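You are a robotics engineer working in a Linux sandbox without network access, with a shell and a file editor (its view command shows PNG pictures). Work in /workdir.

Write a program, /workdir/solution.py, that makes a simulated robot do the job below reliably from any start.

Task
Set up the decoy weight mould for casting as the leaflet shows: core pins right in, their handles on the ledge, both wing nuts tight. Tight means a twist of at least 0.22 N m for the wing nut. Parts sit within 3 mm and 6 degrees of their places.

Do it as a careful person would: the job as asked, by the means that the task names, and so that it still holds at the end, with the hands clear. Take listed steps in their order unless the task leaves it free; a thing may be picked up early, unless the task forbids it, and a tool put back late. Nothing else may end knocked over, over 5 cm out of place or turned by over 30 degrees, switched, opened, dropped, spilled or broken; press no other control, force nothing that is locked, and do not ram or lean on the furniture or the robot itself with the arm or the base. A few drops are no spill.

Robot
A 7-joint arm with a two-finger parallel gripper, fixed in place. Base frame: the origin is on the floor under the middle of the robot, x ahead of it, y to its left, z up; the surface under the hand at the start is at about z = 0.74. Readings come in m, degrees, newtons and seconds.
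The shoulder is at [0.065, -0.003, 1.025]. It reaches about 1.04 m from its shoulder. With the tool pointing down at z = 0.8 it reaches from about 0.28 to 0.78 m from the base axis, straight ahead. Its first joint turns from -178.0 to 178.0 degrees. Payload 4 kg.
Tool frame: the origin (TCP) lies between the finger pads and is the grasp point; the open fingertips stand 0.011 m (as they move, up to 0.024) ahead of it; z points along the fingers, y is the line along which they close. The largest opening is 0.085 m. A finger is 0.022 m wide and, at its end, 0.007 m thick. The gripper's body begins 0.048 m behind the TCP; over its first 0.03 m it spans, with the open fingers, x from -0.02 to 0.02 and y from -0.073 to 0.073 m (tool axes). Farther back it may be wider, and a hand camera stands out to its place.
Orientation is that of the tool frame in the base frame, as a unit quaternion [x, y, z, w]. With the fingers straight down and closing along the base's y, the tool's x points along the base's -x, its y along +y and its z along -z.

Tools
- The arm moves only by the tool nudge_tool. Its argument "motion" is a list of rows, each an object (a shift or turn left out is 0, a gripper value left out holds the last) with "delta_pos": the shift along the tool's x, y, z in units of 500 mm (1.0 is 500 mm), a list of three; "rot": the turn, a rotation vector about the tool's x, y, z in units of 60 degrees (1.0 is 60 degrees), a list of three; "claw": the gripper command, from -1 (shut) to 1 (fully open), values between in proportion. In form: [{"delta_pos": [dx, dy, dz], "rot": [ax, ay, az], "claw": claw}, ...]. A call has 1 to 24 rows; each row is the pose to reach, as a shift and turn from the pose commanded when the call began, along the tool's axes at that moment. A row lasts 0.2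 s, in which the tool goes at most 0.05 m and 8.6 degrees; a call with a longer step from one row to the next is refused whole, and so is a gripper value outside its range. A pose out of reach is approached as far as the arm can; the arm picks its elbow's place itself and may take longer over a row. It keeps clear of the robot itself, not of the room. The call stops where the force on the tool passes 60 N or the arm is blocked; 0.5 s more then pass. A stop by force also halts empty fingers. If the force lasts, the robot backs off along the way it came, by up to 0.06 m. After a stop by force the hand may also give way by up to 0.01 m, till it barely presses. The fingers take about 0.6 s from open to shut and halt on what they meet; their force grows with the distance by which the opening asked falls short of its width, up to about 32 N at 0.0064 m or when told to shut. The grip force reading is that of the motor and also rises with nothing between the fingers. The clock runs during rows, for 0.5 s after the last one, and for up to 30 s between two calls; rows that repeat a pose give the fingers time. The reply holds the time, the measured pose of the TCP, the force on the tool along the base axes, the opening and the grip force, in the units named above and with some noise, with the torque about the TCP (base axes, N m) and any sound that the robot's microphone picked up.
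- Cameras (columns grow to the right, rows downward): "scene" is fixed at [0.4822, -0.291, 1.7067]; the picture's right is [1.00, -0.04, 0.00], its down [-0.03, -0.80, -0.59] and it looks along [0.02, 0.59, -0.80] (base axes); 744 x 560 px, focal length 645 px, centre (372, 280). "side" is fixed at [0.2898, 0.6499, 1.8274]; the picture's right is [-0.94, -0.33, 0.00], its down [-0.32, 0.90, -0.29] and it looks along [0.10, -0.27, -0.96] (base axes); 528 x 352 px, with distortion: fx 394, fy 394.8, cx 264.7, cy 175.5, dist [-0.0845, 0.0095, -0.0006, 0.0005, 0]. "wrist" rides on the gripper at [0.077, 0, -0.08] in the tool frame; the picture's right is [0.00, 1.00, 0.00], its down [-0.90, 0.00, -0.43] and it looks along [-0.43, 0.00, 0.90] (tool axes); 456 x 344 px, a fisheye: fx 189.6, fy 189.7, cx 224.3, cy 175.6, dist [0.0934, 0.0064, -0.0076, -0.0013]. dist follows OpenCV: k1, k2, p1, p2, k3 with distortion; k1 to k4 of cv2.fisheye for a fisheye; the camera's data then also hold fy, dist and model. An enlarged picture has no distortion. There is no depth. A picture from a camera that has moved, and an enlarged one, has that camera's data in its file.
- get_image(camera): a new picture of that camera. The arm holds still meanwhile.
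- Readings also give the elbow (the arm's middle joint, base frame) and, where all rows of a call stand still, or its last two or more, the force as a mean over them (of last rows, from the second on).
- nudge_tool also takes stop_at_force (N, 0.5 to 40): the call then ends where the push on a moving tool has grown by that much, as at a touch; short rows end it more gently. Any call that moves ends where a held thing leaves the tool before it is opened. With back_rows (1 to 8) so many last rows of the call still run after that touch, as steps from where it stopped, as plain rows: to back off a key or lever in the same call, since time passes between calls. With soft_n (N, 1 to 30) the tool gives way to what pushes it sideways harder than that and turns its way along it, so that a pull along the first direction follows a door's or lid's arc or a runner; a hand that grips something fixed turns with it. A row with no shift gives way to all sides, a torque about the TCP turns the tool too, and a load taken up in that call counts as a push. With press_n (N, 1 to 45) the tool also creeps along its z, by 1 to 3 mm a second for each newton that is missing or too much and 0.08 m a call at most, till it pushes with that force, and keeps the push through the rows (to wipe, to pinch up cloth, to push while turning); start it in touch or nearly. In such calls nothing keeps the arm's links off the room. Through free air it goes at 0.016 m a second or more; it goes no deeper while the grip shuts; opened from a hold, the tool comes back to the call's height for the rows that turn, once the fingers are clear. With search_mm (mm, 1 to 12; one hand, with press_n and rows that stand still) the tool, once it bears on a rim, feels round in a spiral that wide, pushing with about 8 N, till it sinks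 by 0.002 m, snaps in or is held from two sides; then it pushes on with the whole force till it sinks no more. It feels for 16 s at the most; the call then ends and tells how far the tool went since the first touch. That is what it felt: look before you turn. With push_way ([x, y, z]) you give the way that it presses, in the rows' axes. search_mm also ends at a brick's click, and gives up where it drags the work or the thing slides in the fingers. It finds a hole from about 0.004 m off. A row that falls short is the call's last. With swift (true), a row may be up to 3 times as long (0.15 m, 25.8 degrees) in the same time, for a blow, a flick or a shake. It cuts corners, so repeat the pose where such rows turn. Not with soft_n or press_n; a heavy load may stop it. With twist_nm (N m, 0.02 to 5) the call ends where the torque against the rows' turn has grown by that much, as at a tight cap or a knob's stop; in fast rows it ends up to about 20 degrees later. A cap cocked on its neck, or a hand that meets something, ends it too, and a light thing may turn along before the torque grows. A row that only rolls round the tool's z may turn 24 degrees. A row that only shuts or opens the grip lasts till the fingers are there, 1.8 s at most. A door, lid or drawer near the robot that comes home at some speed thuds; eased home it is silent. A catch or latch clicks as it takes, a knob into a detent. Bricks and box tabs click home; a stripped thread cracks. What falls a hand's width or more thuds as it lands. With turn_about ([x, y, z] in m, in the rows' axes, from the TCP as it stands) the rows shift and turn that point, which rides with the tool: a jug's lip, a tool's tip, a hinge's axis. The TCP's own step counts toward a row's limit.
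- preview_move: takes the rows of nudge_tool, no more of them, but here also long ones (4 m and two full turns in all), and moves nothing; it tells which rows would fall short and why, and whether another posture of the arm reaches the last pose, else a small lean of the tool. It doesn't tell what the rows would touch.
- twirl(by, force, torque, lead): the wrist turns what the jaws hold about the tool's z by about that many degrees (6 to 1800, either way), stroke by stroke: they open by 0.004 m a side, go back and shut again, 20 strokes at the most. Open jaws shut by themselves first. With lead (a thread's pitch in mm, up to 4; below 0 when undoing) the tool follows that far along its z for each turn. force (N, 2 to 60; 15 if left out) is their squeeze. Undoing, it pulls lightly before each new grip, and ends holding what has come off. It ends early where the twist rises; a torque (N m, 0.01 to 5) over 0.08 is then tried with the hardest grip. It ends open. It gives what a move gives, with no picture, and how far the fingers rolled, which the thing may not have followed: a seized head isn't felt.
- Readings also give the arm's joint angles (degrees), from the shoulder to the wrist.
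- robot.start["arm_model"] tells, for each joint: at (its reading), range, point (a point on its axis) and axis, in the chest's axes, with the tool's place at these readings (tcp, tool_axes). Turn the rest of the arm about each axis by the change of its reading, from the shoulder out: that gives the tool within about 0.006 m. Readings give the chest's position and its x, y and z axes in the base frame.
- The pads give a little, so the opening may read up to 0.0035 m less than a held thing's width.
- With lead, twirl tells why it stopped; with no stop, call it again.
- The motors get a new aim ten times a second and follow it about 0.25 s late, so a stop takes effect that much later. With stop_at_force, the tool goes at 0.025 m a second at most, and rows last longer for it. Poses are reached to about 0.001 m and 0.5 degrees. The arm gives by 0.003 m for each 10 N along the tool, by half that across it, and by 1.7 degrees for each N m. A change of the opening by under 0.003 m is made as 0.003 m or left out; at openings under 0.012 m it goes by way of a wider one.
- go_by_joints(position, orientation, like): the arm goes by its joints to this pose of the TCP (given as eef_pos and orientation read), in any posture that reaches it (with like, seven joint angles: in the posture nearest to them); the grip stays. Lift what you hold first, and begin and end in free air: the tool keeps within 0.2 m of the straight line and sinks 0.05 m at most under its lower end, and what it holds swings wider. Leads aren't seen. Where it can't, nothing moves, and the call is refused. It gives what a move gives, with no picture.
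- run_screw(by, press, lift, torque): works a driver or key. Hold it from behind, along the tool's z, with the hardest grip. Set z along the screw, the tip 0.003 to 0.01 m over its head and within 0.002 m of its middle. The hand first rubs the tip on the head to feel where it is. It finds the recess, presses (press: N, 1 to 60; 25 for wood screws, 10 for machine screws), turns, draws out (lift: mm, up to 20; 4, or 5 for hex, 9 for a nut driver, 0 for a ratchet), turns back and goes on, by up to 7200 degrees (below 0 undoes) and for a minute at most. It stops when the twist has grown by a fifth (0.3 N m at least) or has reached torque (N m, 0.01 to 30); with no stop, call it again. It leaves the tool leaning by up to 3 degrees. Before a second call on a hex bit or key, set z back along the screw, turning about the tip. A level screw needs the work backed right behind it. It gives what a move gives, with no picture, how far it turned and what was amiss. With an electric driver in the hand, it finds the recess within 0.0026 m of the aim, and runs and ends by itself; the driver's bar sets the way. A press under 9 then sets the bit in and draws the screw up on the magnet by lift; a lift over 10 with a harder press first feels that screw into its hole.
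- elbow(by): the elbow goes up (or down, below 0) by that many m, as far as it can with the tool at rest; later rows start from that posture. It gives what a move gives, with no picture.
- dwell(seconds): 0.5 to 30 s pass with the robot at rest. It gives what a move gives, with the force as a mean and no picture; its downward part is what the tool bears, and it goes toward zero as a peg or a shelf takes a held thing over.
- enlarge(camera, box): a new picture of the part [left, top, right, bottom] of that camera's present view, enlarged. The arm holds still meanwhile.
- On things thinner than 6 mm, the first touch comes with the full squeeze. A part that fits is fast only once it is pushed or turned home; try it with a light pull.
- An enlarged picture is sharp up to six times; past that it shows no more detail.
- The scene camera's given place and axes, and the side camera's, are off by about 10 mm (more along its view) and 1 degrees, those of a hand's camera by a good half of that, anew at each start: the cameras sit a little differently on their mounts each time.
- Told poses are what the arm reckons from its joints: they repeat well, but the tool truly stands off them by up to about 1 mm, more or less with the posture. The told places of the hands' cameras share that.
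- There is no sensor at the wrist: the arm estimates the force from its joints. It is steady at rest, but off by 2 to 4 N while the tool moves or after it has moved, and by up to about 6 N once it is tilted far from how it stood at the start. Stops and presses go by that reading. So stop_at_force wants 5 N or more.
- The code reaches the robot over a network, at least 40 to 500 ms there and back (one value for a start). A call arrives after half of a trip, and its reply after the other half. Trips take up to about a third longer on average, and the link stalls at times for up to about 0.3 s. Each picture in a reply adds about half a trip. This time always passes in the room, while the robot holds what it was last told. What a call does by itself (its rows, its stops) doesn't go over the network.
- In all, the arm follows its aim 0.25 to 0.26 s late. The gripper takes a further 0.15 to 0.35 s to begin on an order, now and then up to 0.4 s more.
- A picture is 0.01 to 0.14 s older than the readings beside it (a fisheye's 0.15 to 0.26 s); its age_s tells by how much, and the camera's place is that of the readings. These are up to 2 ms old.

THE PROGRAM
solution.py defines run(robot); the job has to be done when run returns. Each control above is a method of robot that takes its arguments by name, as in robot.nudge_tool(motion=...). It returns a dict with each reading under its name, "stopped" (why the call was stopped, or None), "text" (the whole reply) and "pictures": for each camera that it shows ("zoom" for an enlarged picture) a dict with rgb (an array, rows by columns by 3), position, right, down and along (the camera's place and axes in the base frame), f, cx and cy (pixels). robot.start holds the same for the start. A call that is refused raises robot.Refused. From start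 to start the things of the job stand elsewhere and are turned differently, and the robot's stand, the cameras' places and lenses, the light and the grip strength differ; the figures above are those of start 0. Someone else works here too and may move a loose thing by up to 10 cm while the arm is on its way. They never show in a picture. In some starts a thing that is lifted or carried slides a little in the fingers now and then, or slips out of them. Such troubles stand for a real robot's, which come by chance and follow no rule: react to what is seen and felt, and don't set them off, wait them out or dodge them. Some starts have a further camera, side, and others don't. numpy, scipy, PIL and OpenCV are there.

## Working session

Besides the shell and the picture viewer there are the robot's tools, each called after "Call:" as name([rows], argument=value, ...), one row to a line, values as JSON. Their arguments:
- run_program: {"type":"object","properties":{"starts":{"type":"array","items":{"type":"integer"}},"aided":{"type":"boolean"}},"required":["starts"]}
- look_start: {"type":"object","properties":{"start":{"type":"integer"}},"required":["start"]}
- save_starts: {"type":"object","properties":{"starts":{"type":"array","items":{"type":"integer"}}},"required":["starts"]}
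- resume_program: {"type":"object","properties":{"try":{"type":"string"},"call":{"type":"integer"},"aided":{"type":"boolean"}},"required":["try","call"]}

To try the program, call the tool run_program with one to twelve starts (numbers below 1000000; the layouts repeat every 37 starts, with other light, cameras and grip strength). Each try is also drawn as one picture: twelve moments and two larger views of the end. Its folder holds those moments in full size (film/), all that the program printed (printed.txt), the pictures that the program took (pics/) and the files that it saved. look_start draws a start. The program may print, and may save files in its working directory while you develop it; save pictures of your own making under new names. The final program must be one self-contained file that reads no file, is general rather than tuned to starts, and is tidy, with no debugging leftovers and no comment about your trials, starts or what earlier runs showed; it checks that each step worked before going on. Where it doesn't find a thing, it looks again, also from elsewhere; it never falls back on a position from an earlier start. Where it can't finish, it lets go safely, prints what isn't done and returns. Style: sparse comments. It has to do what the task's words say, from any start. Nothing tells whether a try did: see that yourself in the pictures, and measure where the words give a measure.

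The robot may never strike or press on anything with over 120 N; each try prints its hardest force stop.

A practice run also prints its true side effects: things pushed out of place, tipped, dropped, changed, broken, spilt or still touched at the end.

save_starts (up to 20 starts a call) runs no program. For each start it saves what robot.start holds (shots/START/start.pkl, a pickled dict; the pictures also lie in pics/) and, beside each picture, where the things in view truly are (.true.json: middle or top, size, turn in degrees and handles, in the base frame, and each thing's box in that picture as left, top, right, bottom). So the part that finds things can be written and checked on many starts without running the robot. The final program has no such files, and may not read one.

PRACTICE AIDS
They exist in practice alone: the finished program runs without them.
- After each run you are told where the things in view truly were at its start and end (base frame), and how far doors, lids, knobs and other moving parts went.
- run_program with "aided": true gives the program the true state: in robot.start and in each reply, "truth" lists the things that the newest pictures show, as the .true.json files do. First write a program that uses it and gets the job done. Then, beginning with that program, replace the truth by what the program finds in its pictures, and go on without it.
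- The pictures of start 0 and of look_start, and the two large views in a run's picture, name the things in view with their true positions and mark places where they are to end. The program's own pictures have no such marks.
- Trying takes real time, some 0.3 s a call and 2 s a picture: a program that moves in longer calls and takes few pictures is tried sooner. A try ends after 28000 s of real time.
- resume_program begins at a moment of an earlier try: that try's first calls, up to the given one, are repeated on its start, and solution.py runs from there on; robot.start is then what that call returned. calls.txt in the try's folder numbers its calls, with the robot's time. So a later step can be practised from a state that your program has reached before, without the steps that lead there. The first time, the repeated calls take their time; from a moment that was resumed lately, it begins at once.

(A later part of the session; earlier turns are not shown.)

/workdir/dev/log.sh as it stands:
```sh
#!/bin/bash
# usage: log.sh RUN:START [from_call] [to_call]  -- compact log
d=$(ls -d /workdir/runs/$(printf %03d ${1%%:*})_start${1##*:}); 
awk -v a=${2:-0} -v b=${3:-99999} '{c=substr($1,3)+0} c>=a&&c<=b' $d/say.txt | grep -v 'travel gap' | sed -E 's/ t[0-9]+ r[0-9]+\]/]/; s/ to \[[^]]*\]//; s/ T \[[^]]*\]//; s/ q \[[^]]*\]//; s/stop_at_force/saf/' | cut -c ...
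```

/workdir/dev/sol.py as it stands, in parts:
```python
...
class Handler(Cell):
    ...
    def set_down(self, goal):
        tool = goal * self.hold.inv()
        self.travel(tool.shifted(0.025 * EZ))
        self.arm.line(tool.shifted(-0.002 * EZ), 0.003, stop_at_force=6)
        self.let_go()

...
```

```bash
cd /workdir && grep -E 'in hand|down|confirm|TROUBLE|plan|pull|twist [0-9-]|tight|on stud|held thing|thud|standoff' runs/016_start5/say.txt | sed -E 's/ t[0-9]+ r[0-9]+\]/]/; s/ to \[[^]]*\]//; s/ T \[[^]]*\]//; s/ q \[[^]]*\]//' | cut -c1-175; tail -1 runs/016_start5/say.txt | cut -c1-40
```

```text
[c31] plan guide pin lean 0 slack 0.018 cost 0.759
[c33] standoff 15 guide pin snap [0.04,-0.38,0.] 0.5446 both [-0.13,-0.54,-0.38,0.,0.,0.] 0.4697 ('truth', [-0.0, -0.1, -0.1], -4.0, 0)
[c39] in hand 16 guide pin [-0.11,0.06,0.01] [0.4,-0.7,0.] 0.4898 ('truth', [-0.3, 1.0, 0.3], -19.0, 1)
[c42] down [0.6,0.3,0.05] -5.863e-05
[c45] confirm 18 guide pin 0 [0.04,0.17,0.02] 0.4958 ('truth', [0.3, 0.3, -0.1], -19.0, 0)
[c49] plan guide pin lean 0 slack 0.018 cost 0.8809
[c51] standoff 21 guide pin snap [-0.1,-0.2,0.] 0.55 both [0.07,0.11,0.56,0.,0.,0.] 0.6333 ('truth', [-0.1, 0.6, 0.4], -45.0, 0)
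[c57] in hand 22 guide pin [-0.4,-0.21,0.43] [-0.5,-0.3,0.] 0.5896 ('truth', [-0.0, 1.0, 0.2], -75.0, 1)
[c60] down [-0.21,-0.47,0.48] 0.0004686
[c63] confirm 24 guide pin 0 [0.1,-0.33,0.03] 0.485 ('truth', [-0.5, -0.3, -0.1], -75.0, 0)
[c65] plan core pin lean 0 slack 0.018 cost 1.182
[c67] standoff 26 core pin snap [-0.25,-0.27,0.] 0.6417 both [-0.26,-0.25,-0.11,0.,0.,-2.35] 0.5424 ('truth', [-0.2, 0.7, -0.1], -126.0, 0)
[c73] in hand 27 core pin [-0.08,-0.2,0.05] [0.,0.3,-0.2] 0.7188 ('truth', [-0.1, 0.4, -0.3], -45.0, 0)
[c76] down [-0.02,0.41,0.44] 0.0005151
[c79] confirm 29 core pin 0 [0.32,0.13,-0.21] 0.7162 ('truth', [-0.4, 1.0, -0.1], -45.0, 0)
[c81] plan core pin lean 0 slack 0.018 cost 1.017
[c83] standoff 31 core pin snap [-0.01,0.29,0.] 0.6696 both [-0.11,0.14,-0.33,0.,0.,0.42] 0.586 ('truth', [-0.3, 0.4, -0.1], -42.0, 0)
[c89] in hand 32 core pin [0.36,-0.04,-0.43] [0.,0.2,-0.1] 0.7019 ('truth', [0.4, 1.1, 0.8], -45.0, 0)
[c92] down [0.66,-0.06,-0.32] -5.391e-05
[c95] confirm 34 core pin 0 [1.01,-0.16,0.1] 0.7703 ('truth', [-0.1, 0.5, -0.1], -45.0, 0)
[c97] plan core pin lean 0 slack 0.018 cost 1.066
[c99] standoff 36 core pin snap [0.07,-0.54,0.] 0.6625 both [0.29,-0.3,0.69,0.,0.,1.3] 0.4 ('truth', [-0.0, -0.3, -0.1], -44.0, 0)
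[c105] in hand 37 core pin [-0.07,-0.05,0.69] [0.1,0.4,-0.3] 0.7141 ('truth', [-0.1, 0.3, -0.7], -45.0, 0)
[c108] down [-0.16,-0.4,1.01] 0.001207
[c111] confirm 39 core pin 0 [-0.44,-0.45,-0.11] 0.6901 ('truth', [-0.9, -0.0, -0.1], -45.0, 0)
[c113] plan core pin lean -18 slack 0.018 cost 2.337
[c115] standoff 41 core pin snap [0.32,-0.31,0.] 0.7569 both [0.35,-0.25,0.11,0.,0.,1.65] 0.5564 ('truth', [-0.0, -0.5, -0.1], 144.0, 0)
[c122] in hand 42 core pin [-0.12,-0.08,-0.05] [-0.1,0.5,-0.1] 0.7069 ('truth', [0.2, 1.0, -0.3], -45.0, 0)
[c125] down [-0.78,0.51,8.03] 0.008358
[c127] in hand 44 core pin [-0.15,-0.13,-0.17] [-0.1,0.3,-0.2] 0.6423 ('truth', [0.2, 0.7, -0.4], -45.0, 0)
[c130] down [-0.12,-0.07,7.84] 0.008222
[c135] confirm 46 core pin 0 [1.06,0.06,0.01] 0.1494 ('truth', [0.4, -2.5, 2.9], -44.0, 4)
[c137] confirm 47 core pin 0 [0.75,-0.14,-0.05] 0.3737 ('truth', [0.4, -2.5, 2.9], -44.0, 4)
[c139] plan mould top lean 0 slack 0.018 cost 1.113
[c141] standoff 49 mould top snap [-0.65,-0.61,0.] 0.7975 both [-0.67,-0.46,-0.77,0.,0.,-1.91] 0.6845 ('truth', [-0.5, 0.7, -0.1], 152.0, 0)
[c147] in hand 50 mould top [0.03,0.,-0.67] [0.1,0.3,0.] 0.8213 ('truth', [0.5, 0.0, 1.0], 135.0, 0)
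[c150] down [0.02,0.67,2.64] 0.002212
[c154] confirm 52 mould top 0 [0.92,0.4,0.16] 0.5318 ('truth', [0.4, -0.5, 2.9], 135.0, 2)
[c156] plan brass collar lean 0 slack 0.018 cost 2.288
[c158] standoff 54 brass collar snap [0.24,-0.07,0.] 0.4618 both [-0.13,-0.22,-0.58,0.,0.,0.] 0.5521 ('truth', [0.1, 0.9, -0.1], 16.0, 0)
[c164] in hand 55 brass collar [-0.63,0.05,0.7] [-0.1,-1.1,-0.] 0.4048 ('truth', [0.1, 1.0, 0.3], 46.0, 0)
[c165] TROUBLE a brass collar slid too far in the fingers
[c172] plan brass collar lean 0 slack 0.018 cost 2.288
[c174] standoff 58 brass collar snap [0.21,-0.4,0.] 0.5208 both [-0.18,-0.28,-0.31,0.,0.,0.] 0.5026 ('truth', [0.1, 0.8, -0.1], 46.0, 0)
[c180] in hand 59 brass collar [-0.51,-0.08,0.37] [-0.1,-2.,-0.] 0.5251 ('truth', [-0.2, 0.5, -0.6], 47.0, 1)
[c181] TROUBLE a brass collar slid too far in the fingers
[c188] plan brass collar lean 0 slack 0.018 cost 2.288
[c190] standoff 62 brass collar snap [0.54,-0.3,0.] 0.4562 both [-0.16,-0.54,-1.03,0.,0.,0.] 0.4706 ('truth', [0.4, 0.1, -0.1], 47.0, 0)
[c196] in hand 63 brass collar [0.11,0.08,-0.17] [0.1,-2.6,0.] 0.5377 ('truth', [0.1, 0.5, 0.7], 47.0, 0)
[c197] TROUBLE a brass collar slid too far in the fingers
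[c204] plan brass collar lean 0 slack 0.018 cost 2.288
[c206] standoff 66 brass collar snap [0.31,-0.52,0.] 0.4985 both [-0.02,-0.4,-0.31,0.,0.,0.] 0.479 ('truth', [0.4, 0.6, -0.1], 47.0, 0)
[c212] in hand 67 brass collar [-1.15,-0.08,1.14] [0.2,-0.7,0.] 0.5529 ('truth', [-0.1, 1.2, 0.4], 47.0, 0)
[c215] down [-0.08,-1.25,-0.95] -0.0002313
[c218] confirm 69 brass collar 0 [0.98,0.63,-0.31] 0.6136 ('truth', [0.8, 1.8, -0.1], 48.0, 0)
[c220] plan brass collar lean 0 slack 0.018 cost 2.29
[c222] standoff 71 brass collar snap [0.46,-0.27,0.] 0.6063 both [-0.26,-0.24,-0.92,0.,0.,0.] 0.544 ('truth', [-0.1, 0.3, -0.1], 22.0, 0)
[c228] in hand 72 brass collar [-0.02,0.08,-0.89] [-0.,2.6,0.] 0.6027 ('truth', [0.3, 0.6, 0.3], 22.0, 0)
[c229] TROUBLE a brass collar slid too far in the fingers
[c236] plan brass collar lean 0 slack 0.018 cost 2.289
[c238] standoff 75 brass collar snap [0.14,0.08,0.] 0.4538 both [-0.17,-0.01,-0.43,0.,0.,0.] 0.5774 ('truth', [-0.3, 0.6, -0.1], 7.0, 0)
[c244] in hand 76 brass collar [-0.85,0.38,0.74] [-0.,1.6,0.] 0.5 ('truth', [0.2, -0.0, 0.2], 23.0, 0)
[c245] TROUBLE a brass collar slid too far in the fingers
[c252] plan brass collar lean 0 slack 0.018 cost 2.291
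[c254] standoff 79 brass collar snap [-0.02,-0.38,0.] 0.5781 both [-0.24,-0.29,-0.37,0.,0.,0.] 0.4958 ('truth', [-0.3, 0.3, -0.1], 7.0, 0)
[c260] in hand 80 brass collar [-0.27,-0.,-0.48] [-0.1,2.2,0.] 0.527 ('truth', [-0.3, 1.2, -0.1], 23.0, 0)
[c263] down [-0.55,-0.44,-0.28] -5.427e-05
[c266] confirm 82 brass collar 0 [-0.37,-0.3,-0.21] 0.5568 ('truth', [-0.0, 0.2, -0.1], 23.0, 0)
[c268] plan wing nut lean 0 slack 0.018 cost 1.516
[c270] standoff 84 wing nut snap [-0.21,-0.3,0.] 0.5037 both [-0.07,-0.07,0.43,0.,0.,1.9] 0.5808 ('truth', [-0.7, 0.9, -0.1], -122.0, 0)
[c276] in hand 85 wing nut [-0.41,-0.13,0.48] [-0.1,-0.2,0.5] 0.5333 ('truth', [-0.3, 0.3, -1.0], -62.0, 0)
[c279] on stud [-0.64,-0.64,8.05]
[c281] pull 0 sank 0.0006
[c303] twist 0.16 0.1
[c304] twist 0.27 0.1
[c305] twist 0.19 0.1
[c306] twist 0.2 0.1
[c307] twist 0.07 0.1
[c308] twist 0.08 0.1
[c309] twist 0.07 0.1
[c316] twist 0.33 0.1
[c317] twist 0.35 0.1
[c318] twist 0.24 0.1
[c319] twist 0.24 0.1
[c320] twist 0.09 0.1
[c321] twist 0.13 0.1
[c322] twist 0.22 0.1
[c332] twist 0.22 0.14
[c333] twist 0.22 0.14
[c334] twist 0.27 0.14
[c335] twist 0.14 0.14
[c336] twist 0.14 0.14
[c337] twist 0.12 0.14
[c338] twist 0.12 0.14
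[c358] twist 0.25 0.15
[c359] twist 0.14 0.15
[c360] twist 0.18 0.15
[c361] twist 0.19 0.15
[c362] twist 0.29 0.15
[c363] twist 0.18 0.15
[c364] twist 0.2 0.15
[c392] twist 0 0.165
[c393] twist -0.36 0.165
[c394] twist -0.65 0.165
[c395] twist -0.64 0.165
[c396] twist -0.58 0.165
[c397] twist -0.2 0.165
[c398] twist 0.06 0.165
[c408] rows 20 {'twist_nm': 0.4} err [-0.6,0.4,0.2] [1.000e-01,2.000e-01,1.016e+02] F [-2.7,0.6,0.6] w 0.0161 stopped in row 10: the held thing left the tool; the commanded po
[c409] twist -0.06 0.18
[c410] twist 0.19 0.18
[c411] twist 0.26 0.18
[c412] twist 0.32 0.18
[c413] twist 0.47 0.18
[c414] twist 0.55 0.18
[c415] twist 0.38 0.18
[c425] rows 20 {'twist_nm': 0.4} err [-6.6,-17.5,0.4] [-0.8,2.9,96.3] F [-3.5,-2.8,3.9] w 0 stopped in row 11: the held thing left the tool; the commanded pose is now the meas
[c426] twist 0.15 0.185
[c427] twist 0.19 0.185
[c428] twist 0.11 0.185
[c429] twist 0.18 0.185
[c430] twist 0.18 0.185
[c431] twist 0.15 0.185
[c432] twist 0.2 0.185
[c441] rows 20 {'twist_nm': 0.4} err [-0.1,0.3,0.6] [0.1,0.2,93.9] F [-2.1,2.3,2.2] w 0.0196 stopped in row 11: the held thing left the tool; the commanded pose is now the mea
[c442] twist -0.83 0.19
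[c443] twist -0.43 0.19
[c444] twist -0.1 0.19
[c445] twist -0.1 0.19
[c446] twist 0.23 0.19
[c447] twist 0.29 0.19
[c448] twist 0.47 0.19
[c463] rows 20 {'twist_nm': 0.4} err [0.1,-18.4,-0.1] [-0.2,2.7,134.1] F [-4.8,-6.1,2.] w 0 stopped in row 7: the held thing left the tool; the commanded pose is now the measu
[c464] twist 0.11 0.2
[c465] twist 0.11 0.2
[c466] twist 0.31 0.2
[c467] twist 0.28 0.2
[c468] twist 0.29 0.2
[c469] twist 0.21 0.2
[c470] twist 0.29 0.2
[c476] rows 13 {'twist_nm': 0.4} err [-0.4,0.4,-0.7] [0.2,0.1,84.9] F [-2.,3.3,1.8] w 0.0156 stopped in row 5: the held thing left the tool; the commanded pose is now the meas
[c477] twist 0.27 0.2
[c478] twist 0.42 0.2
[c479] twist 0.3 0.2
[c480] twist 0.47 0.2
[c481] twist 0.49 0.2
[c482] twist 0.48 0.2
[c483] twist 0.49 0.2
[c492] rows 20 {'twist_nm': 0.4} err [-7.6,-17.2,0.1] [-1.2,3.,96.1] F [-1.8,-2.3,0.2] w 0 stopped in row 11: the held thing left the tool; the commanded pose is now the measu
[c493] twist 0.18 0.38
[c494] twist 0.16 0.38
[c495] twist 0.21 0.38
[c496] twist 0.23 0.38
[c497] twist 0.1 0.38
[c498] twist 0.28 0.38
[c499] twist 0.21 0.38
[c505] twist 1.85 0.38
[c506] twist 1.93 0.38
[c506] tight high 0 stroke 29
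[c509] confirm 87 wing nut 0 [-0.24,0.95,0.08] 0.4249 ('truth', [-0.2, 0.8, -0.1], -175.0, 0)
[c511] plan wing nut lean 0 slack 0.018 cost 1.316
[c513] standoff 89 wing nut snap [-0.13,-0.22,0.] 0.5337 both [-0.08,-0.2,0.07,0.,0.,-1.39] 0.6039 ('truth', [-0.8, 0.5, -0.1], 174.0, 0)
[c519] in hand 90 wing nut [0.17,-0.09,0.07] [-0.1,-0.,0.6] 0.4887 ('truth', [-1.3, 1.3, -0.3], -76.0, 0)
[c522] on stud [-0.07,0.1,8.84]
[c524] pull 0 sank 0.0007
[c548] twist 0.1 0.2
[c549] twist 0.27 0.2
[c550] twist 0.15 0.2
[c551] twist 0.18 0.2
[c552] twist 0.17 0.2
[c553] twist 0.25 0.2
[c554] twist 0.14 0.2
[c591] twist 0.6 0.21
[c592] twist 0.63 0.21
[c592] tight high 0.0009332 stroke 12
[c595] confirm 92 wing nut 0 [-0.36,-0.25,-0.07] 0.3756 ('truth', [-1.0, 0.2, -0.1], -70.0, 0)
[c597] plan pouring cup lean 0 slack 0.018 cost 0.4975
[c599] standoff 94 pouring cup snap [0.53,-0.02,0.] 0.6977 both [0.06,-0.18,-0.69,0.,0.,0.] 0.6463 ('truth', [-0.1, 1.0, -0.1], -166.0, 0)
[c605] in hand 95 pouring cup [0.56,-0.15,-0.61] [-0.3,0.,0.] 0.6196 ('truth', [0.4, 0.4, 0.6], 149.0, 1)
[c608] down [-0.04,0.67,-1.08] -0.0005501
[c611] confirm 97 pouring cup 0 [0.04,0.78,-0.07] 0.634 ('truth', [-0.5, 0.7, -1.1], 144.0, 0)
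[c613] plan pouring cup lean 0 slack 0.018 cost 0.5821
[c615] standoff 99 pouring cup snap [0.18,-0.35,0.] 0.7181 both [0.2,-0.3,0.07,0.,0.,0.] 0.6679 ('truth', [0.1, 0.5, -0.1], -72.0, 0)
[c621] in hand 100 pouring cup [-0.19,0.08,0.24] [0.3,-0.3,-0.] 0.6044 ('truth', [0.1, 0.2, -0.5], -145.0, 1)
[c624] down [-0.13,0.2,-0.33] -0.0005588
[c627] confirm 102 pouring cup 0 [-0.5,0.37,-0.2] 0.7273 ('truth', [-0.2, 1.2, -1.1], -145.0, 0)
[c629] plan pouring cup lean 0 slack 0.018 cost 0.5494
[c631] standoff 104 pouring cup snap [0.25,-0.56,0.] 0.6904 both [0.27,-0.34,0.32,0.,0.,0.] 0.5602 ('truth', [-0.4, -0.0, -0.1], 22.0, 0)
[c637] in hand 105 pouring cup [-0.61,0.08,0.75] [0.,0.2,0.] 0.6211 ('truth', [-0.8, 1.3, -0.6], -83.0, 0)
[c640] down [0.15,0.1,0.42] 0.000648
[c643] confirm 107 pouring cup 0 [-0.6,-0.32,-0.03] 0.7305 ('truth', [-1.0, 0.7, -1.1], -83.0, 0)
[c645] plan pouring cup lean 0 slack 0.018 cost 0.5273
[c647] standoff 109 pouring cup snap [-0.09,0.12,0.] 0.5954 both [-0.09,-0.06,-0.49,0.,0.,0.] 0.7237 ('truth', [0.1, 0.1, -0.1], -96.0, 0)
[c653] in hand 110 pouring cup [-0.08,-0.22,-0.06] [-0.1,-0.2,0.] 0.5167 ('truth', [-0.5, 0.6, 0.5], 160.0, 0)
[c656] down [-0.11,0.37,-0.79] -0.0006198
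[c659] confirm 112 pouring cup 0 [-0.63,-0.33,-0.25] 0.6725 ('truth', [-0.7, 0.2, -1.1], 160.0, 0)
[c661 t1134 r1121] rows 5  to [0.5717,0.
```

View /workdir/runs/016_start5/film.png

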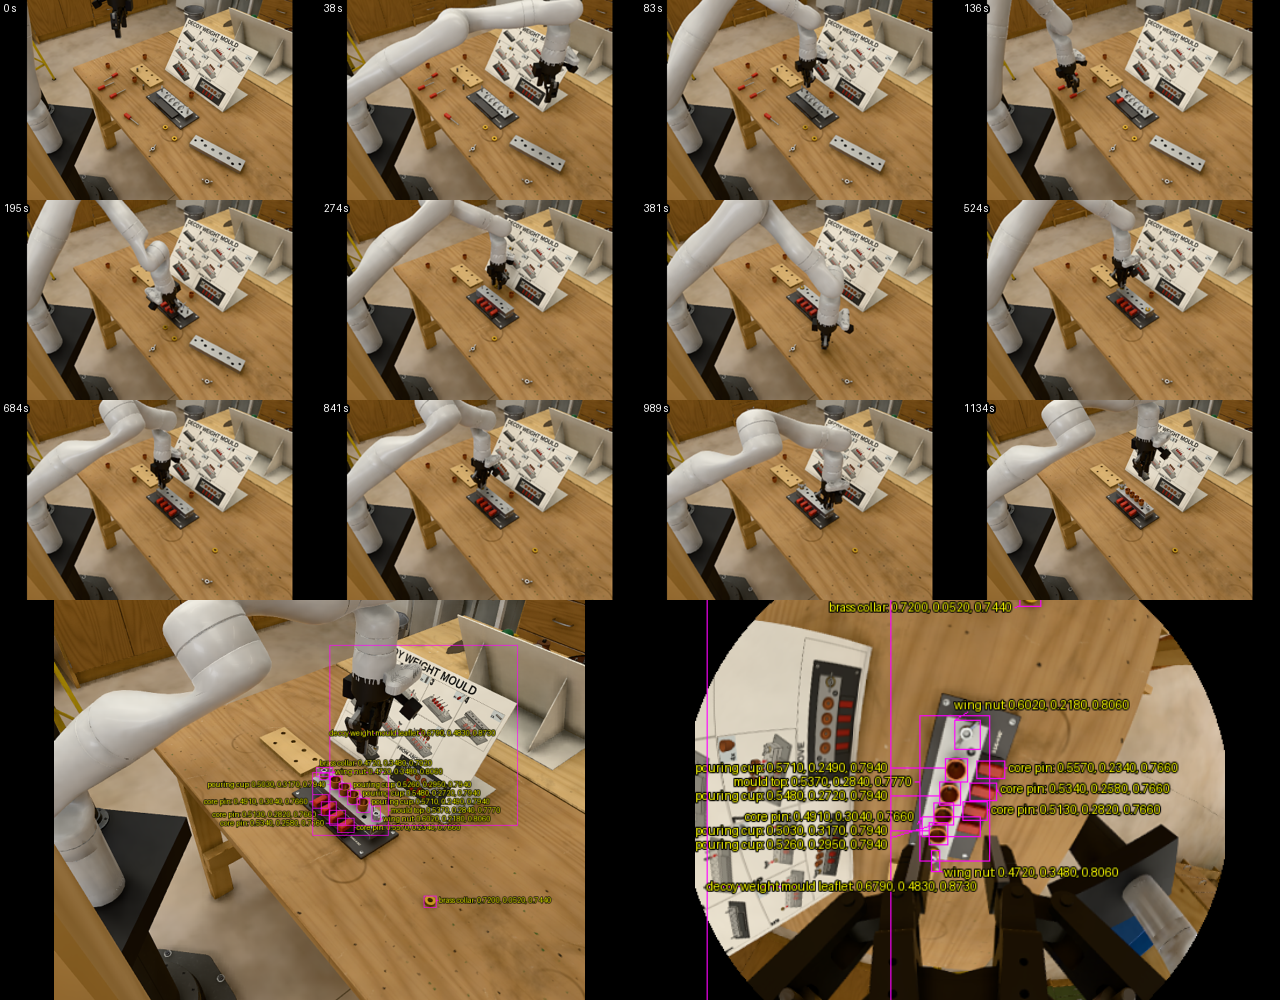

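```bash
cd /workdir && awk '{c=substr($1,3)+0} c>=226&&c<=282' runs/016_start5/say.txt | grep -v 'travel gap' | sed -E 's/ r[0-9]+\]/]/; s/ T \[[^]]*\]//; s/stop_at_force/saf/' | cut -c1-170 | grep -v -E 'in hand|sight|standoff|gripped|plan'; python3 dev/tools.py 16:5 4 80-86 91; ls runs/016_start5/film
```

```text
[c226 t340] rows 5  to [0.5565,0.0874,0.8038] err [0.4,-0.2,0.7] [0.,0.,0.] F [-2.1,0.9,-2.3] w 0.0216 q [7,93,45,11]  
[c227 t342] rows 10  to [0.6024,0.2177,0.8354] err [-0.2,0.7,-1.4] [-0.2,0.2,0.1] F [-0.8,1.6,0.6] w 0.0216 q [7,72,60,-2]  
[c229 t342] TROUBLE a brass collar slid too far in the fingers
[c230 t344] rows 3  to [0.6023,0.2183,0.8542] err [0.,-0.1,-0.] [-0.1,-0.,-0.1] F [-1.5,1.7,-1.5] w 0.0216 q [7,71,62,-2]  
[c231 t346] rows 9  to [0.5995,0.03,0.7895] err [0.2,-0.7,-0.3] [0.1,-0.1,0.1] F [-0.1,2.4,1.1] w 0.0216 q [10,86,48,5]  
[c232 t348] rows 9 {'saf': 6} to [0.5995,0.03,0.7625] err [0.4,0.6,1.2] [0.1,-0.1,0.1] F [-0.7,0.7,3.8] w 0.0216 q [10,86,45,6]  
[c233 t350] rows 3  to [0.5999,0.0306,0.7637] err [0.,0.2,-0.4] [0.,0.,0.] F [-0.89,1.75,4.14] w 0.0268 q [10,86,45,6]  
[c234 t352] rows 5  to [0.5999,0.0308,0.8033] err [-0.4,-0.2,-0.5] [-0.1,-0.,-0.] F [0.4,-0.2,-0.7] w 0.0268 q [10,85,50,5]  
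[c235 t354] rows 6  to [0.561,0.0284,0.8396] err [0.3,-0.2,0.1] [-0.1,0.3,-0.3] F [-0.62,0.07,-0.19] w 0.0851 q [10,92,50,7]  
[c236 t354] scan 74 [('brass collar', 0, [1.0, 0.63], [43.3, -57.6, 0.1])]
[c237 t355] rows 4  to [0.6003,0.0304,0.8049] err [-0.1,0.2,0.3] [0.,-0.1,0.1] F [-2.5,3.4,0.6] w 0.0451 q [10,85,50,4]  
[c239 t356] rows 2  to [0.6002,0.0304,0.7864] err [-0.4,0.,0.2] [0.,-0.1,0.1] F [-3.3,0.7,2.1] w 0.0405 q [10,86,48,5]  
[c240 t358] rows 5 {'saf': 8} to [0.6002,0.0304,0.7644] err [0.6,0.,-0.3] [0.,-0.1,0.1] F [-0.7,-0.7,-0.2] w 0.0405 q [10,86,45,5]  
[c241 t359] rows 3  to [0.6008,0.0304,0.7641] err [0.,0.,0.2] [0.,0.,0.] F [-0.59,-0.71,-0.22] w 0.0216 q [10,86,45,5]  
[c242 t361] rows 5  to [0.6008,0.0304,0.8043] err [0.7,0.2,0.2] [0.,-0.1,-0.] F [-1.6,1.2,-2.1] w 0.0216 q [10,85,50,4]  
[c243 t364] rows 11  to [0.6036,0.218,0.8356] err [-0.2,0.2,-0.3] [-0.2,0.1,-0.3] F [-0.6,2.,0.6] w 0.0216 q [8,72,60,-2]  
[c245 t364] TROUBLE a brass collar slid too far in the fingers
[c246 t365] rows 3  to [0.6035,0.2174,0.8552] err [0.5,0.1,-0.2] [-0.1,-0.1,-0.] F [-3.9,1.6,-0.3] w 0.0216 q [8,71,62,-2]  
[c247 t368] rows 8  to [0.6007,0.0601,0.7897] err [-0.5,0.,-0.7] [0.4,0.1,0.3] F [-0.2,1.3,0.2] w 0.0216 q [10,85,48,2]  
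[c248 t370] rows 9 {'saf': 6} to [0.6007,0.0601,0.7627] err [0.1,0.5,1.6] [-0.1,0.1,-0.3] F [-3.2,0.9,3.3] w 0.0216 q [10,85,46,1]  
[c249 t372] rows 3  to [0.6007,0.0606,0.7643] err [0.1,-0.9,-0.9] [-0.,-0.,-0.1] F [-3.16,0.72,3.72] w 0.0264 q [10,85,46,1]  
[c250 t373] rows 5  to [0.6008,0.0597,0.8034] err [-0.1,0.9,-0.4] [0.,0.,0.1] F [-1.4,-0.1,-0.7] w 0.0264 q [10,84,50,1]  
[c251 t375] rows 6  to [0.5607,0.0561,0.84] err [0.,0.,-0.6] [0.1,-0.1,-0.2] F [-0.67,0.87,-1.04] w 0.0847 q [9,92,50,6]  
[c252 t375] scan 78 [('brass collar', 0, [1.0, 0.59], [43.3, -27.3, 0.1])]
[c253 t376] rows 4  to [0.6003,0.0607,0.8049] err [0.1,-0.4,-0.] [-0.2,0.,0.2] F [-1.4,0.8,-0.3] w 0.0449 q [10,84,50,1]  
[c255 t378] rows 2  to [0.6,0.0605,0.7865] err [0.2,0.1,-0.2] [-0.2,0.,0.2] F [0.,1.9,1.1] w 0.04 q [10,85,48,1]  
[c256 t380] rows 5 {'saf': 8} to [0.6,0.0605,0.7645] err [-0.3,-0.4,0.7] [0.2,0.1,-0.2] F [-1.2,0.8,0.5] w 0.04 q [9,86,46,1]  
[c257 t381] rows 3  to [0.5997,0.06,0.7652] err [0.1,-0.1,0.2] [0.,0.,0.] F [-1.14,0.87,0.54] w 0.0216 q [9,86,46,1]  
[c258 t383] rows 5  to [0.5998,0.0599,0.8054] err [0.2,0.,-0.2] [0.,0.,0.] F [-0.2,1.,-0.7] w 0.0216 q [10,84,51,1]  
[c259 t386] rows 11  to [0.6027,0.2178,0.8366] err [-0.7,-0.1,0.] [0.1,0.,0.1] F [-1.4,1.4,1.3] w 0.0216 q [7,72,60,-2]  
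[c262 t387] rows 4  to [0.6026,0.2171,0.8324] err [0.7,0.4,-0.9] [0.1,0.,0.1] F [-1.5,2.3,2.] w 0.0216 q [7,72,60,-2]  
[c263 t390] rows 10 {'saf': 7} to [0.6026,0.2171,0.8124] err [-0.3,0.1,0.9] [-0.1,0.,-0.] F [-1.9,0.8,4.1] w 0.0216 q [7,74,57,-2]  
[c263 t390] down [-0.55,-0.44,-0.28] -5.427e-05
[c264 t392] rows 3  to [0.6023,0.2172,0.8133] err [0.1,0.1,-1.] [-0.3,-0.2,0.1] F [-1.62,0.74,1.99] w 0.0275 q [8,74,57,-2]  
[c265 t393] rows 5  to [0.6024,0.2173,0.8523] err [0.3,-0.4,0.9] [0.,-0.1,0.] F [0.4,2.2,0.] w 0.0275 q [8,71,62,-3]  
[c266 t393] confirm 82 brass collar 0 [-0.37,-0.3,-0.21] 0.5568 ('truth', [-0.0, 0.2, -0.1], 23.0, 0)
[c267 t396] rows 9  to [0.4386,0.0209,0.8462] err [-0.4,0.2,-0.9] [0.2,0.1,-0.1] F [-0.61,0.69,0.11] w 0.0847 q [9,116,39,7]  
[c268 t396] scan 83 [('wing nut', 0, [1.0, 0.58], [0.7, -0.9, 0.1])]
[c269 t399] rows 10  to [0.4777,0.0241,0.8056] err [-0.4,0.1,-0.4] [0.1,-0.1,-0.1] F [-1.5,1.1,1.5] w 0.0449 q [-6,110,35,52]  
[c271 t400] rows 2  to [0.4776,0.024,0.788] err [0.3,0.,0.5] [0.1,-0.1,-0.2] F [-0.7,0.9,2.1] w 0.0341 q [-5,111,32,52]  
[c272 t402] rows 5 {'saf': 8} to [0.4776,0.024,0.766] err [0.1,0.,-0.4] [0.1,-0.1,0.3] F [-2.1,1.3,2.2] w 0.0341 q [-5,112,29,52]  
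[c273 t404] rows 3  to [0.4777,0.024,0.7656] err [0.,0.,0.1] [0.,0.,0.] F [-1.92,1.29,2.33] w 0.0161 q [-5,112,29,52]  
[c274 t405] rows 5  to [0.4777,0.024,0.8057] err [0.6,-0.3,0.5] [-0.,-0.2,-0.] F [-1.4,0.5,-1.3] w 0.0161 q [-6,110,35,52]  
[c275 t409] rows 15  to [0.4721,0.3472,0.8362] err [-0.8,0.5,-2.2] [0.1,0.3,-0.1] F [-0.5,0.6,0.7] w 0.0161 q [-21,83,55,67]  
[c278 t410] rows 3  to [0.4736,0.3475,0.8317] err [0.3,-0.4,-0.] [-0.1,-0.2,-0.1] F [0.3,2.7,0.4] w 0.0161 q [-20,83,55,67]  
[c279 t411] rows 6 {'saf': 6} to [0.4736,0.3475,0.8207] err [-0.6,-0.5,8.6] [-0.,0.1,0.1] F [-3.1,1.6,0.5] w 0.0147 q [-21,83,54,67] stopped in row 4: the force on the to
[c279 t411] on stud [-0.64,-0.64,8.05]
[c280 t417] rows 24 {'press_n': 6, 'push_way': [-0.0017352469028441661, 0.0009935687911446435, 0.9999980008676237]} to [0.4742,0.348,0.8292] err [-2.1,0.,-0.6] [-0.3,0.,0
[c281 t419] rows 7 {'saf': 12} to [0.472,0.348,0.8346] err [0.,0.1,-6.] [-0.1,0.,-0.2] F [-5.2,0.7,-3.8] w 0.0147 q [24,84,55,-77]  
[c281 t419] pull 0 sank 0.0006
[c282 t421] rows 3  to [0.472,0.3481,0.8286] err [-0.1,0.,0.] [0.,0.,0.] F [-1.98,1.54,-0.98] w 0.0539 q [24,84,55,-77]  
00_0s.png
01_38s.png
02_83s.png
03_136s.png
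04_195s.png
05_274s.png
06_381s.png
07_524s.png
08_684s.png
09_841s.png
10_989s.png
11_1134s.png
```

View /workdir/m1.png

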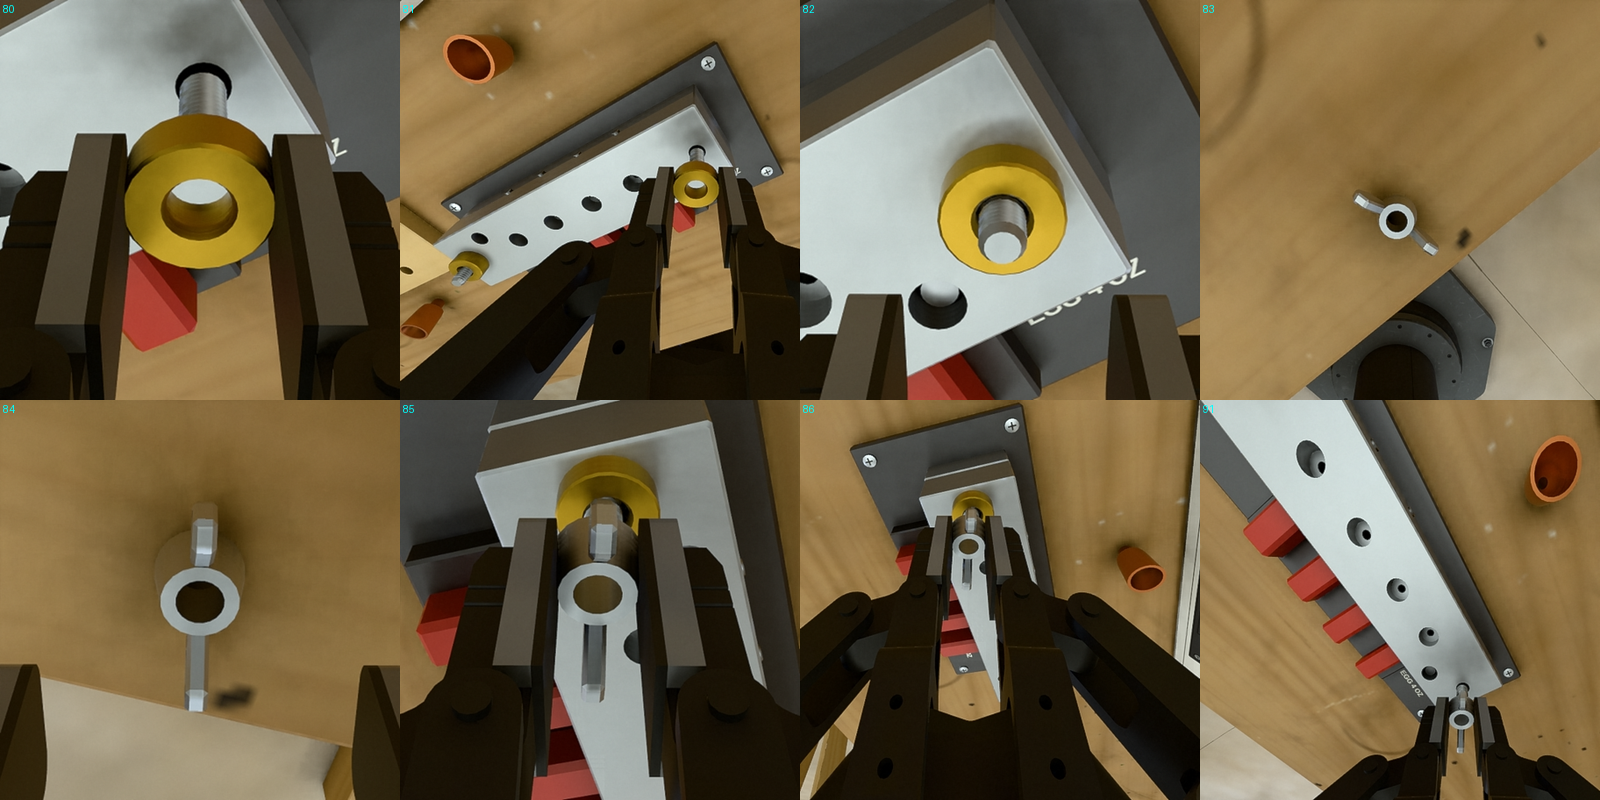

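```bash
cd /workdir && awk '{c=substr($1,3)+0} c>=282&&c<=392' runs/016_start5/say.txt | grep -v -E "travel gap|\] twist|rows 4 |rows 3 " | sed -E 's/ r[0-9]+\]/]/; s/ to \[[^],]*,[^],]*,([^]]*)\]/ z\1/; s/; the commanded.*measured one//' | cut -c1-215; echo; grep -o -h -E "\[['\"][a-zA-Z][^]]*\]$" runs/016_start5/say.txt | sort | uniq -c; W=230 dev/log.sh 16:5 120 137;  python3 dev/tools.py 16:5 3 42-47
```

```text
[c283 t422] rows 1  z0.8291 err [3.4,0.6,3.5] [0.2,0.1,0.1] F [-0.5,1.3,-0.8] T [-0.18,0.15,0.13] w 0.0539 q [24,83,56,-76]  
[c284 t425] rows 13  z0.8291 err [-0.7,-0.4,0.5] [0.,-0.3,-0.] F [0.,1.8,0.1] T [-0.11,0.03,0.11] w 0.0539 q [-29,83,56,69]  
[c285 t426] rows 2  z0.8291 err [0.7,-0.4,-0.9] [0.1,-0.1,-0.4] F [-0.7,1.9,0.7] T [-0.25,0.08,0.27] w 0.0539 q [-28,83,56,69]  
[c287 t434] rows 19 {'twist_nm': 0.4} z0.8291 err [-1.9,0.7,-1.8] [-0.,0.3,0.1] F [-5.3,0.,-1.4] T [-0.02,-0.21,0.09] w 0.0147 q [17,84,54,-78]  
[c289 t439] rows 14  z0.8285 err [-0.5,0.6,-0.1] [0.2,-0.2,0.4] F [-0.8,-0.1,1.2] T [0.02,0.01,0.13] w 0.0539 q [-30,83,56,70]  
[c290 t440] rows 2  z0.8285 err [-0.5,-0.1,0.2] [-0.3,0.4,-0.3] F [0.8,0.1,0.1] T [0.01,0.24,0.29] w 0.0539 q [-30,82,57,70]  
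[c292 t446] rows 19 {'twist_nm': 0.4} z0.8285 err [-1.6,0.3,-0.2] [0.1,0.2,0.2] F [-4.6,0.9,1.3] T [0.04,0.11,0.1] w 0.0147 q [17,84,54,-78]  
[c294 t452] rows 13  z0.8278 err [1.3,-0.2,0.4] [0.1,-0.2,0.5] F [-2.9,2.7,1.2] T [-0.33,-0.23,0.13] w 0.0537 q [-42,82,60,63]  
[c295 t453] rows 2  z0.8278 err [-1.1,0.6,-0.] [-0.,-0.1,-0.3] F [-0.2,3.3,1.1] T [-0.5,0.18,0.05] w 0.0537 q [-42,83,60,62]  
[c297 t459] rows 19 {'twist_nm': 0.4} z0.8278 err [-0.9,-0.3,-0.5] [0.2,0.4,-0.3] F [-4.1,1.2,0.4] T [-0.06,-0.11,0.18] w 0.0147 q [4,84,53,-87]  
[c299 t464] rows 14  z0.8272 err [0.8,-0.2,-1.] [-0.,-0.1,0.] F [-1.3,0.6,-0.4] T [-0.03,0.03,0.29] w 0.0537 q [-44,83,61,61]  
[c300 t465] rows 2  z0.8272 err [-0.6,-0.8,1.] [-0.1,0.4,-0.3] F [-2.3,1.2,-0.2] T [-0.15,-0.18,0.13] w 0.0537 q [-44,82,62,61]  
[c302 t468] rows 19 {'twist_nm': 0.4} z0.8272 err [-0.5,-0.7,0.9] [0.4,0.,176.5] F [-1.9,-0.3,-0.1] T [0.03,-0.06,0.11] w 0.0143 q [-43,82,61,59] stopped in row 3: the torque grew by the amount asked 
[c311 t480] rows 1  z0.8272 err [0.2,0.4,-0.3] [-0.3,0.4,0.] F [-1.2,0.4,0.5] T [-0.11,0.03,0.15] w 0.0537 q [-39,82,60,47]  
[c312 t481] rows 2  z0.8272 err [0.6,-0.3,0.7] [0.2,-0.3,0.] F [-1.7,0.2,1.8] T [-0.08,-0.09,0.19] w 0.0537 q [-39,83,59,46]  
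[c313 t482] rows 2  z0.8272 err [-0.4,0.,-0.1] [0.1,-0.2,0.] F [-3.5,1.,0.] T [-0.1,-0.32,0.28] w 0.0537 q [-39,83,59,46]  
[c315 t488] rows 18 {'twist_nm': 0.4} z0.8272 err [-1.8,-0.1,-0.2] [0.,0.4,64.6] F [-2.4,0.2,0.3] T [-0.32,-0.04,0.06] w 0.0147 q [-15,83,54,-35] stopped in row 12: the torque grew by the amount asked 
[c324 t500] rows 1  z0.8269 err [0.5,-0.1,-0.] [-0.1,-0.1,0.] F [-1.3,1.7,0.1] T [-0.26,-0.03,0.09] w 0.0537 q [-11,83,53,-47]  
[c325 t501] rows 2  z0.8269 err [0.4,-0.2,-0.3] [-0.1,-0.1,0.] F [-1.4,1.7,0.2] T [-0.25,-0.04,0.1] w 0.0537 q [-11,83,53,-47]  
[c327 t505] rows 7 {'twist_nm': 0.4} z0.8269 err [-0.4,-0.8,-0.5] [0.,0.1,-0.2] F [0.,-1.2,0.5] T [-0.19,-0.13,0.19] w 0.0147 q [3,84,52,-88]  
[c329 t510] rows 14  z0.8267 err [-0.3,0.1,0.] [0.1,0.2,0.1] F [-2.6,0.4,-0.1] T [-0.11,-0.25,0.07] w 0.0539 q [-45,82,61,61]  
[c331 t517] rows 19 {'twist_nm': 0.4} z0.8267 err [-1.5,0.3,-0.6] [0.2,0.1,16.] F [-1.1,-0.2,-1.5] T [-0.13,0.15,0.11] w 0.0147 q [-3,84,52,-76] stopped in row 18: the torque grew by the amount asked 
[c340 t529] rows 1  z0.8261 err [0.1,-0.5,0.2] [0.2,-0.2,0.] F [-1.7,-0.2,0.] T [0.07,-0.11,0.16] w 0.0537 q [1,84,52,-87]  
[c341 t533] rows 14  z0.8261 err [0.2,-0.4,-1.3] [-0.2,0.5,0.1] F [-1.3,2.9,-0.5] T [-0.38,-0.07,0.18] w 0.0537 q [-46,82,62,63]  
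[c342 t534] rows 2  z0.8261 err [0.2,0.9,1.2] [-0.,-0.1,0.] F [-1.1,1.1,-0.2] T [-0.13,0.02,0.16] w 0.0537 q [-46,82,62,62]  
[c344 t540] rows 20 {'twist_nm': 0.4} z0.8261 err [-1.,0.,0.4] [0.3,0.1,-0.4] F [-3.8,0.7,3.5] T [0.12,0.,0.2] w 0.0143 q [-1,84,52,-91]  
[c346 t545] rows 13  z0.8255 err [0.3,-0.4,0.2] [0.,0.,-0.2] F [-2.3,1.6,1.4] T [-0.12,-0.1,0.1] w 0.0537 q [-54,82,66,55]  
[c348 t552] rows 19 {'twist_nm': 0.4} z0.8255 err [-1.6,0.6,-0.9] [0.2,0.3,-0.1] F [-2.1,2.8,1.1] T [-0.17,0.15,0.12] w 0.0147 q [-10,84,52,-97]  
[c350 t557] rows 13  z0.8249 err [-0.7,-0.5,-0.4] [0.,0.1,0.2] F [-2.3,1.8,1.2] T [-0.13,-0.1,0.1] w 0.0539 q [-63,82,71,51]  
[c351 t558] rows 2  z0.8249 err [0.4,0.8,-0.5] [0.1,-0.2,0.] F [-2.2,0.2,0.8] T [0.,-0.09,0.21] w 0.0539 q [-63,82,71,50]  
[c353 t564] rows 19 {'twist_nm': 0.4} z0.8249 err [-1.1,0.4,-0.7] [0.1,0.2,-0.3] F [-2.8,1.6,-0.2] T [0.04,0.08,0.15] w 0.0147 q [-23,83,54,-106]  
[c355 t569] rows 14  z0.8242 err [0.2,0.,0.2] [0.,0.1,0.] F [-2.9,-0.8,1.3] T [0.1,-0.25,0.16] w 0.0537 q [-64,82,72,50]  
[c357 t573] rows 19 {'twist_nm': 0.4} z0.8242 err [-0.8,-0.7,1.] [3.000e-01,-1.000e-01,1.507e+02] F [-1.9,0.,0.4] T [0.03,-0.17,0.1] w 0.0143 q [-59,82,68,24] stopped in row 5: the torque grew by the amount asked 
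[c366 t584] rows 1  z0.8241 err [0.3,-0.2,-0.4] [-0.2,0.1,0.] F [-1.2,0.4,0.6] T [-0.12,-0.06,0.12] w 0.0537 q [-55,82,67,12]  
[c367 t585] rows 2  z0.8241 err [0.2,0.,0.] [0.3,-0.3,0.] F [-0.8,-0.3,0.9] T [-0.04,0.03,0.17] w 0.0537 q [-55,83,66,11]  
[c369 t591] rows 15 {'twist_nm': 0.4} z0.8241 err [-0.6,-0.1,0.1] [-0.2,0.4,-0.1] F [-3.2,-0.2,-0.1] T [-0.03,0.05,0.03] w 0.0143 q [-24,83,55,-106]  
[c371 t596] rows 14  z0.8237 err [0.2,-0.1,0.7] [-0.2,0.5,-0.3] F [-1.6,1.,0.3] T [-0.05,0.01,0.2] w 0.0537 q [-65,82,73,50]  
[c373 t602] rows 19 {'twist_nm': 0.4} z0.8237 err [-1.3,0.1,-0.6] [0.2,-0.1,0.1] F [-3.9,1.9,0.9] T [-0.36,-0.06,0.09] w 0.0147 q [-26,84,54,-108]  
[c375 t608] rows 14  z0.823 err [-0.7,0.4,-0.8] [-0.1,-0.2,0.5] F [-1.9,3.2,-0.9] T [-0.39,-0.16,0.14] w 0.0537 q [-67,83,73,49]  
[c376 t609] rows 2  z0.823 err [0.6,-0.3,0.4] [-0.1,-0.2,-0.5] F [-1.7,2.1,-0.2] T [-0.28,-0.13,0.07] w 0.0537 q [-67,82,73,49]  
[c378 t615] rows 19 {'twist_nm': 0.4} z0.823 err [-1.7,0.7,-0.3] [0.5,0.2,0.8] F [-2.6,0.2,-0.8] T [-0.09,0.12,0.56] w 0.0152 q [-29,83,55,-108]  
[c380 t620] rows 14  z0.8224 err [-0.,-0.1,-0.3] [0.2,-0.1,0.] F [-1.7,0.7,-0.8] T [0.12,-0.07,0.12] w 0.0539 q [-68,83,73,49]  
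[c382 t626] rows 20 {'twist_nm': 0.4} z0.8224 err [8.4,-3.3,0.2] [0.1,-0.6,1.] F [6.8,0.2,0.6] T [-0.52,-0.17,0.6] w 0.0255 q [-31,83,56,-109]  
[c384 t632] rows 14  z0.8218 err [-0.2,-0.2,-0.6] [-0.2,0.2,0.2] F [-2.3,0.,0.2] T [0.06,-0.08,0.17] w 0.0539 q [-69,82,75,49]  
[c386 t638] rows 20 {'twist_nm': 0.4} z0.8218 err [7.7,-2.9,1.9] [0.1,-0.4,2.4] F [10.1,-0.8,1.4] T [-0.34,-0.13,0.93] w 0.0253 q [-33,82,57,-109]  
[c388 t644] rows 14  z0.8212 err [-0.3,-0.2,1.2] [0.2,-0.1,-0.1] F [-1.1,1.8,-0.7] T [-0.21,-0.12,0.12] w 0.0543 q [-70,83,75,50]  
[c389 t645] rows 2  z0.8212 err [-0.1,0.1,-0.5] [0.1,-0.,-0.1] F [-1.8,2.1,-0.2] T [-0.29,-0.1,0.2] w 0.0543 q [-70,83,75,50]  
[c391 t649] rows 20 {'twist_nm': 0.4} z0.8212 err [5.9,3.4,0.9] [0.6,-0.7,109.3] F [0.8,4.9,-0.4] T [0.14,-0.3,-0.59] w 0.024 q [-58,82,67,-16] stopped in row 10: the torque grew by the amount asked 

    163 ['stops so far: 1']
[c120] rows 24  err [0.5,-1.2,0.9] [-0.,0.1,0.2] F [-2.,0.1,-1.2] w 0.0161  
[c121] rows 10  err [0.2,-0.6,0.1] [-0.,-0.1,0.3] F [-1.4,0.9,0.9] w 0.0161  
[c122] in hand 42 core pin [-0.12,-0.08,-0.05] [-0.1,0.5,-0.1] 0.7069 ('truth', [0.2, 1.0, -0.3], -45.0, 0)
[c123] sight 43 [-0.35,0.08,-0.33,-0.99,0.26,-0.23] 0.7301
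[c124] rows 4  err [-0.7,-0.2,0.2] [0.,-0.1,-0.2] F [-1.6,0.5,-0.5] w 0.0161  
[c125] rows 7 {'saf': 7} err [0.1,0.8,9.4] [0.,-0.1,-0.2] F [-1.1,-0.2,-0.7] w 0.0161 stopped in row 6: the force on the tool changed by as much as was asked; the commanded pose now lies on the row's line, as far along as the tool
[c125] down [-0.78,0.51,8.03] 0.008358
[c126] rows 2  err [-0.2,-0.4,-0.2] [-0.1,0.4,0.2] F [-1.1,-1.1,-1.2] w 0.0161  
[c127] in hand 44 core pin [-0.15,-0.13,-0.17] [-0.1,0.3,-0.2] 0.6423 ('truth', [0.2, 0.7, -0.4], -45.0, 0)
[c128] sight 45 [-0.42,0.32,-0.39,-0.76,0.67,-0.17] 0.7141
[c129] rows 4  err [-0.3,-0.7,0.3] [0.1,-0.1,-0.3] F [-1.3,0.1,0.] w 0.0161  
[c130] rows 7 {'saf': 7} err [0.1,-0.3,9.2] [0.1,-0.3,-0.1] F [-1.7,0.7,1.1] w 0.0161 stopped in row 5: the force on the tool changed by as much as was asked; the commanded pose now lies on the row's line, as far along as the tool
[c130] down [-0.12,-0.07,7.84] 0.008222
[c131] rows 4 {'press_n': 8, 'search_mm': 3, 'push_way': [0.3135813832501276, 0.0024011285304092883, 0.949558292397427]} err [0.,-4.7,-6.3] [0.7,-0.7,0.5] F [-1.88,-0.53,7.69] w 0.0161 stopped in row 4: it sank and bears again, or
[c132] rows 5 {'saf': 18} err [0.4,0.,8.5] [0.6,-0.6,0.] F [-5.2,-3.2,15.6] w 0.0161  
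[c133] rows 3  err [-0.2,0.2,0.] [-0.2,0.1,0.1] F [0.02,-0.78,-0.17] w 0.0209  
[c134] rows 5  err [-0.2,0.,-8.6] [-0.4,0.3,-0.1] F [0.1,-0.5,-2.] w 0.0209  
[c135] confirm 46 core pin 0 [1.06,0.06,0.01] 0.1494 ('truth', [0.4, -2.5, 2.9], -44.0, 4)
[c136] rows 23  err [0.5,0.9,0.1] [-0.2,-0.2,0.1] F [-0.84,1.09,-1.33] w 0.0851  
[c137] confirm 47 core pin 0 [0.75,-0.14,-0.05] 0.3737 ('truth', [0.4, -2.5, 2.9], -44.0, 4)
```

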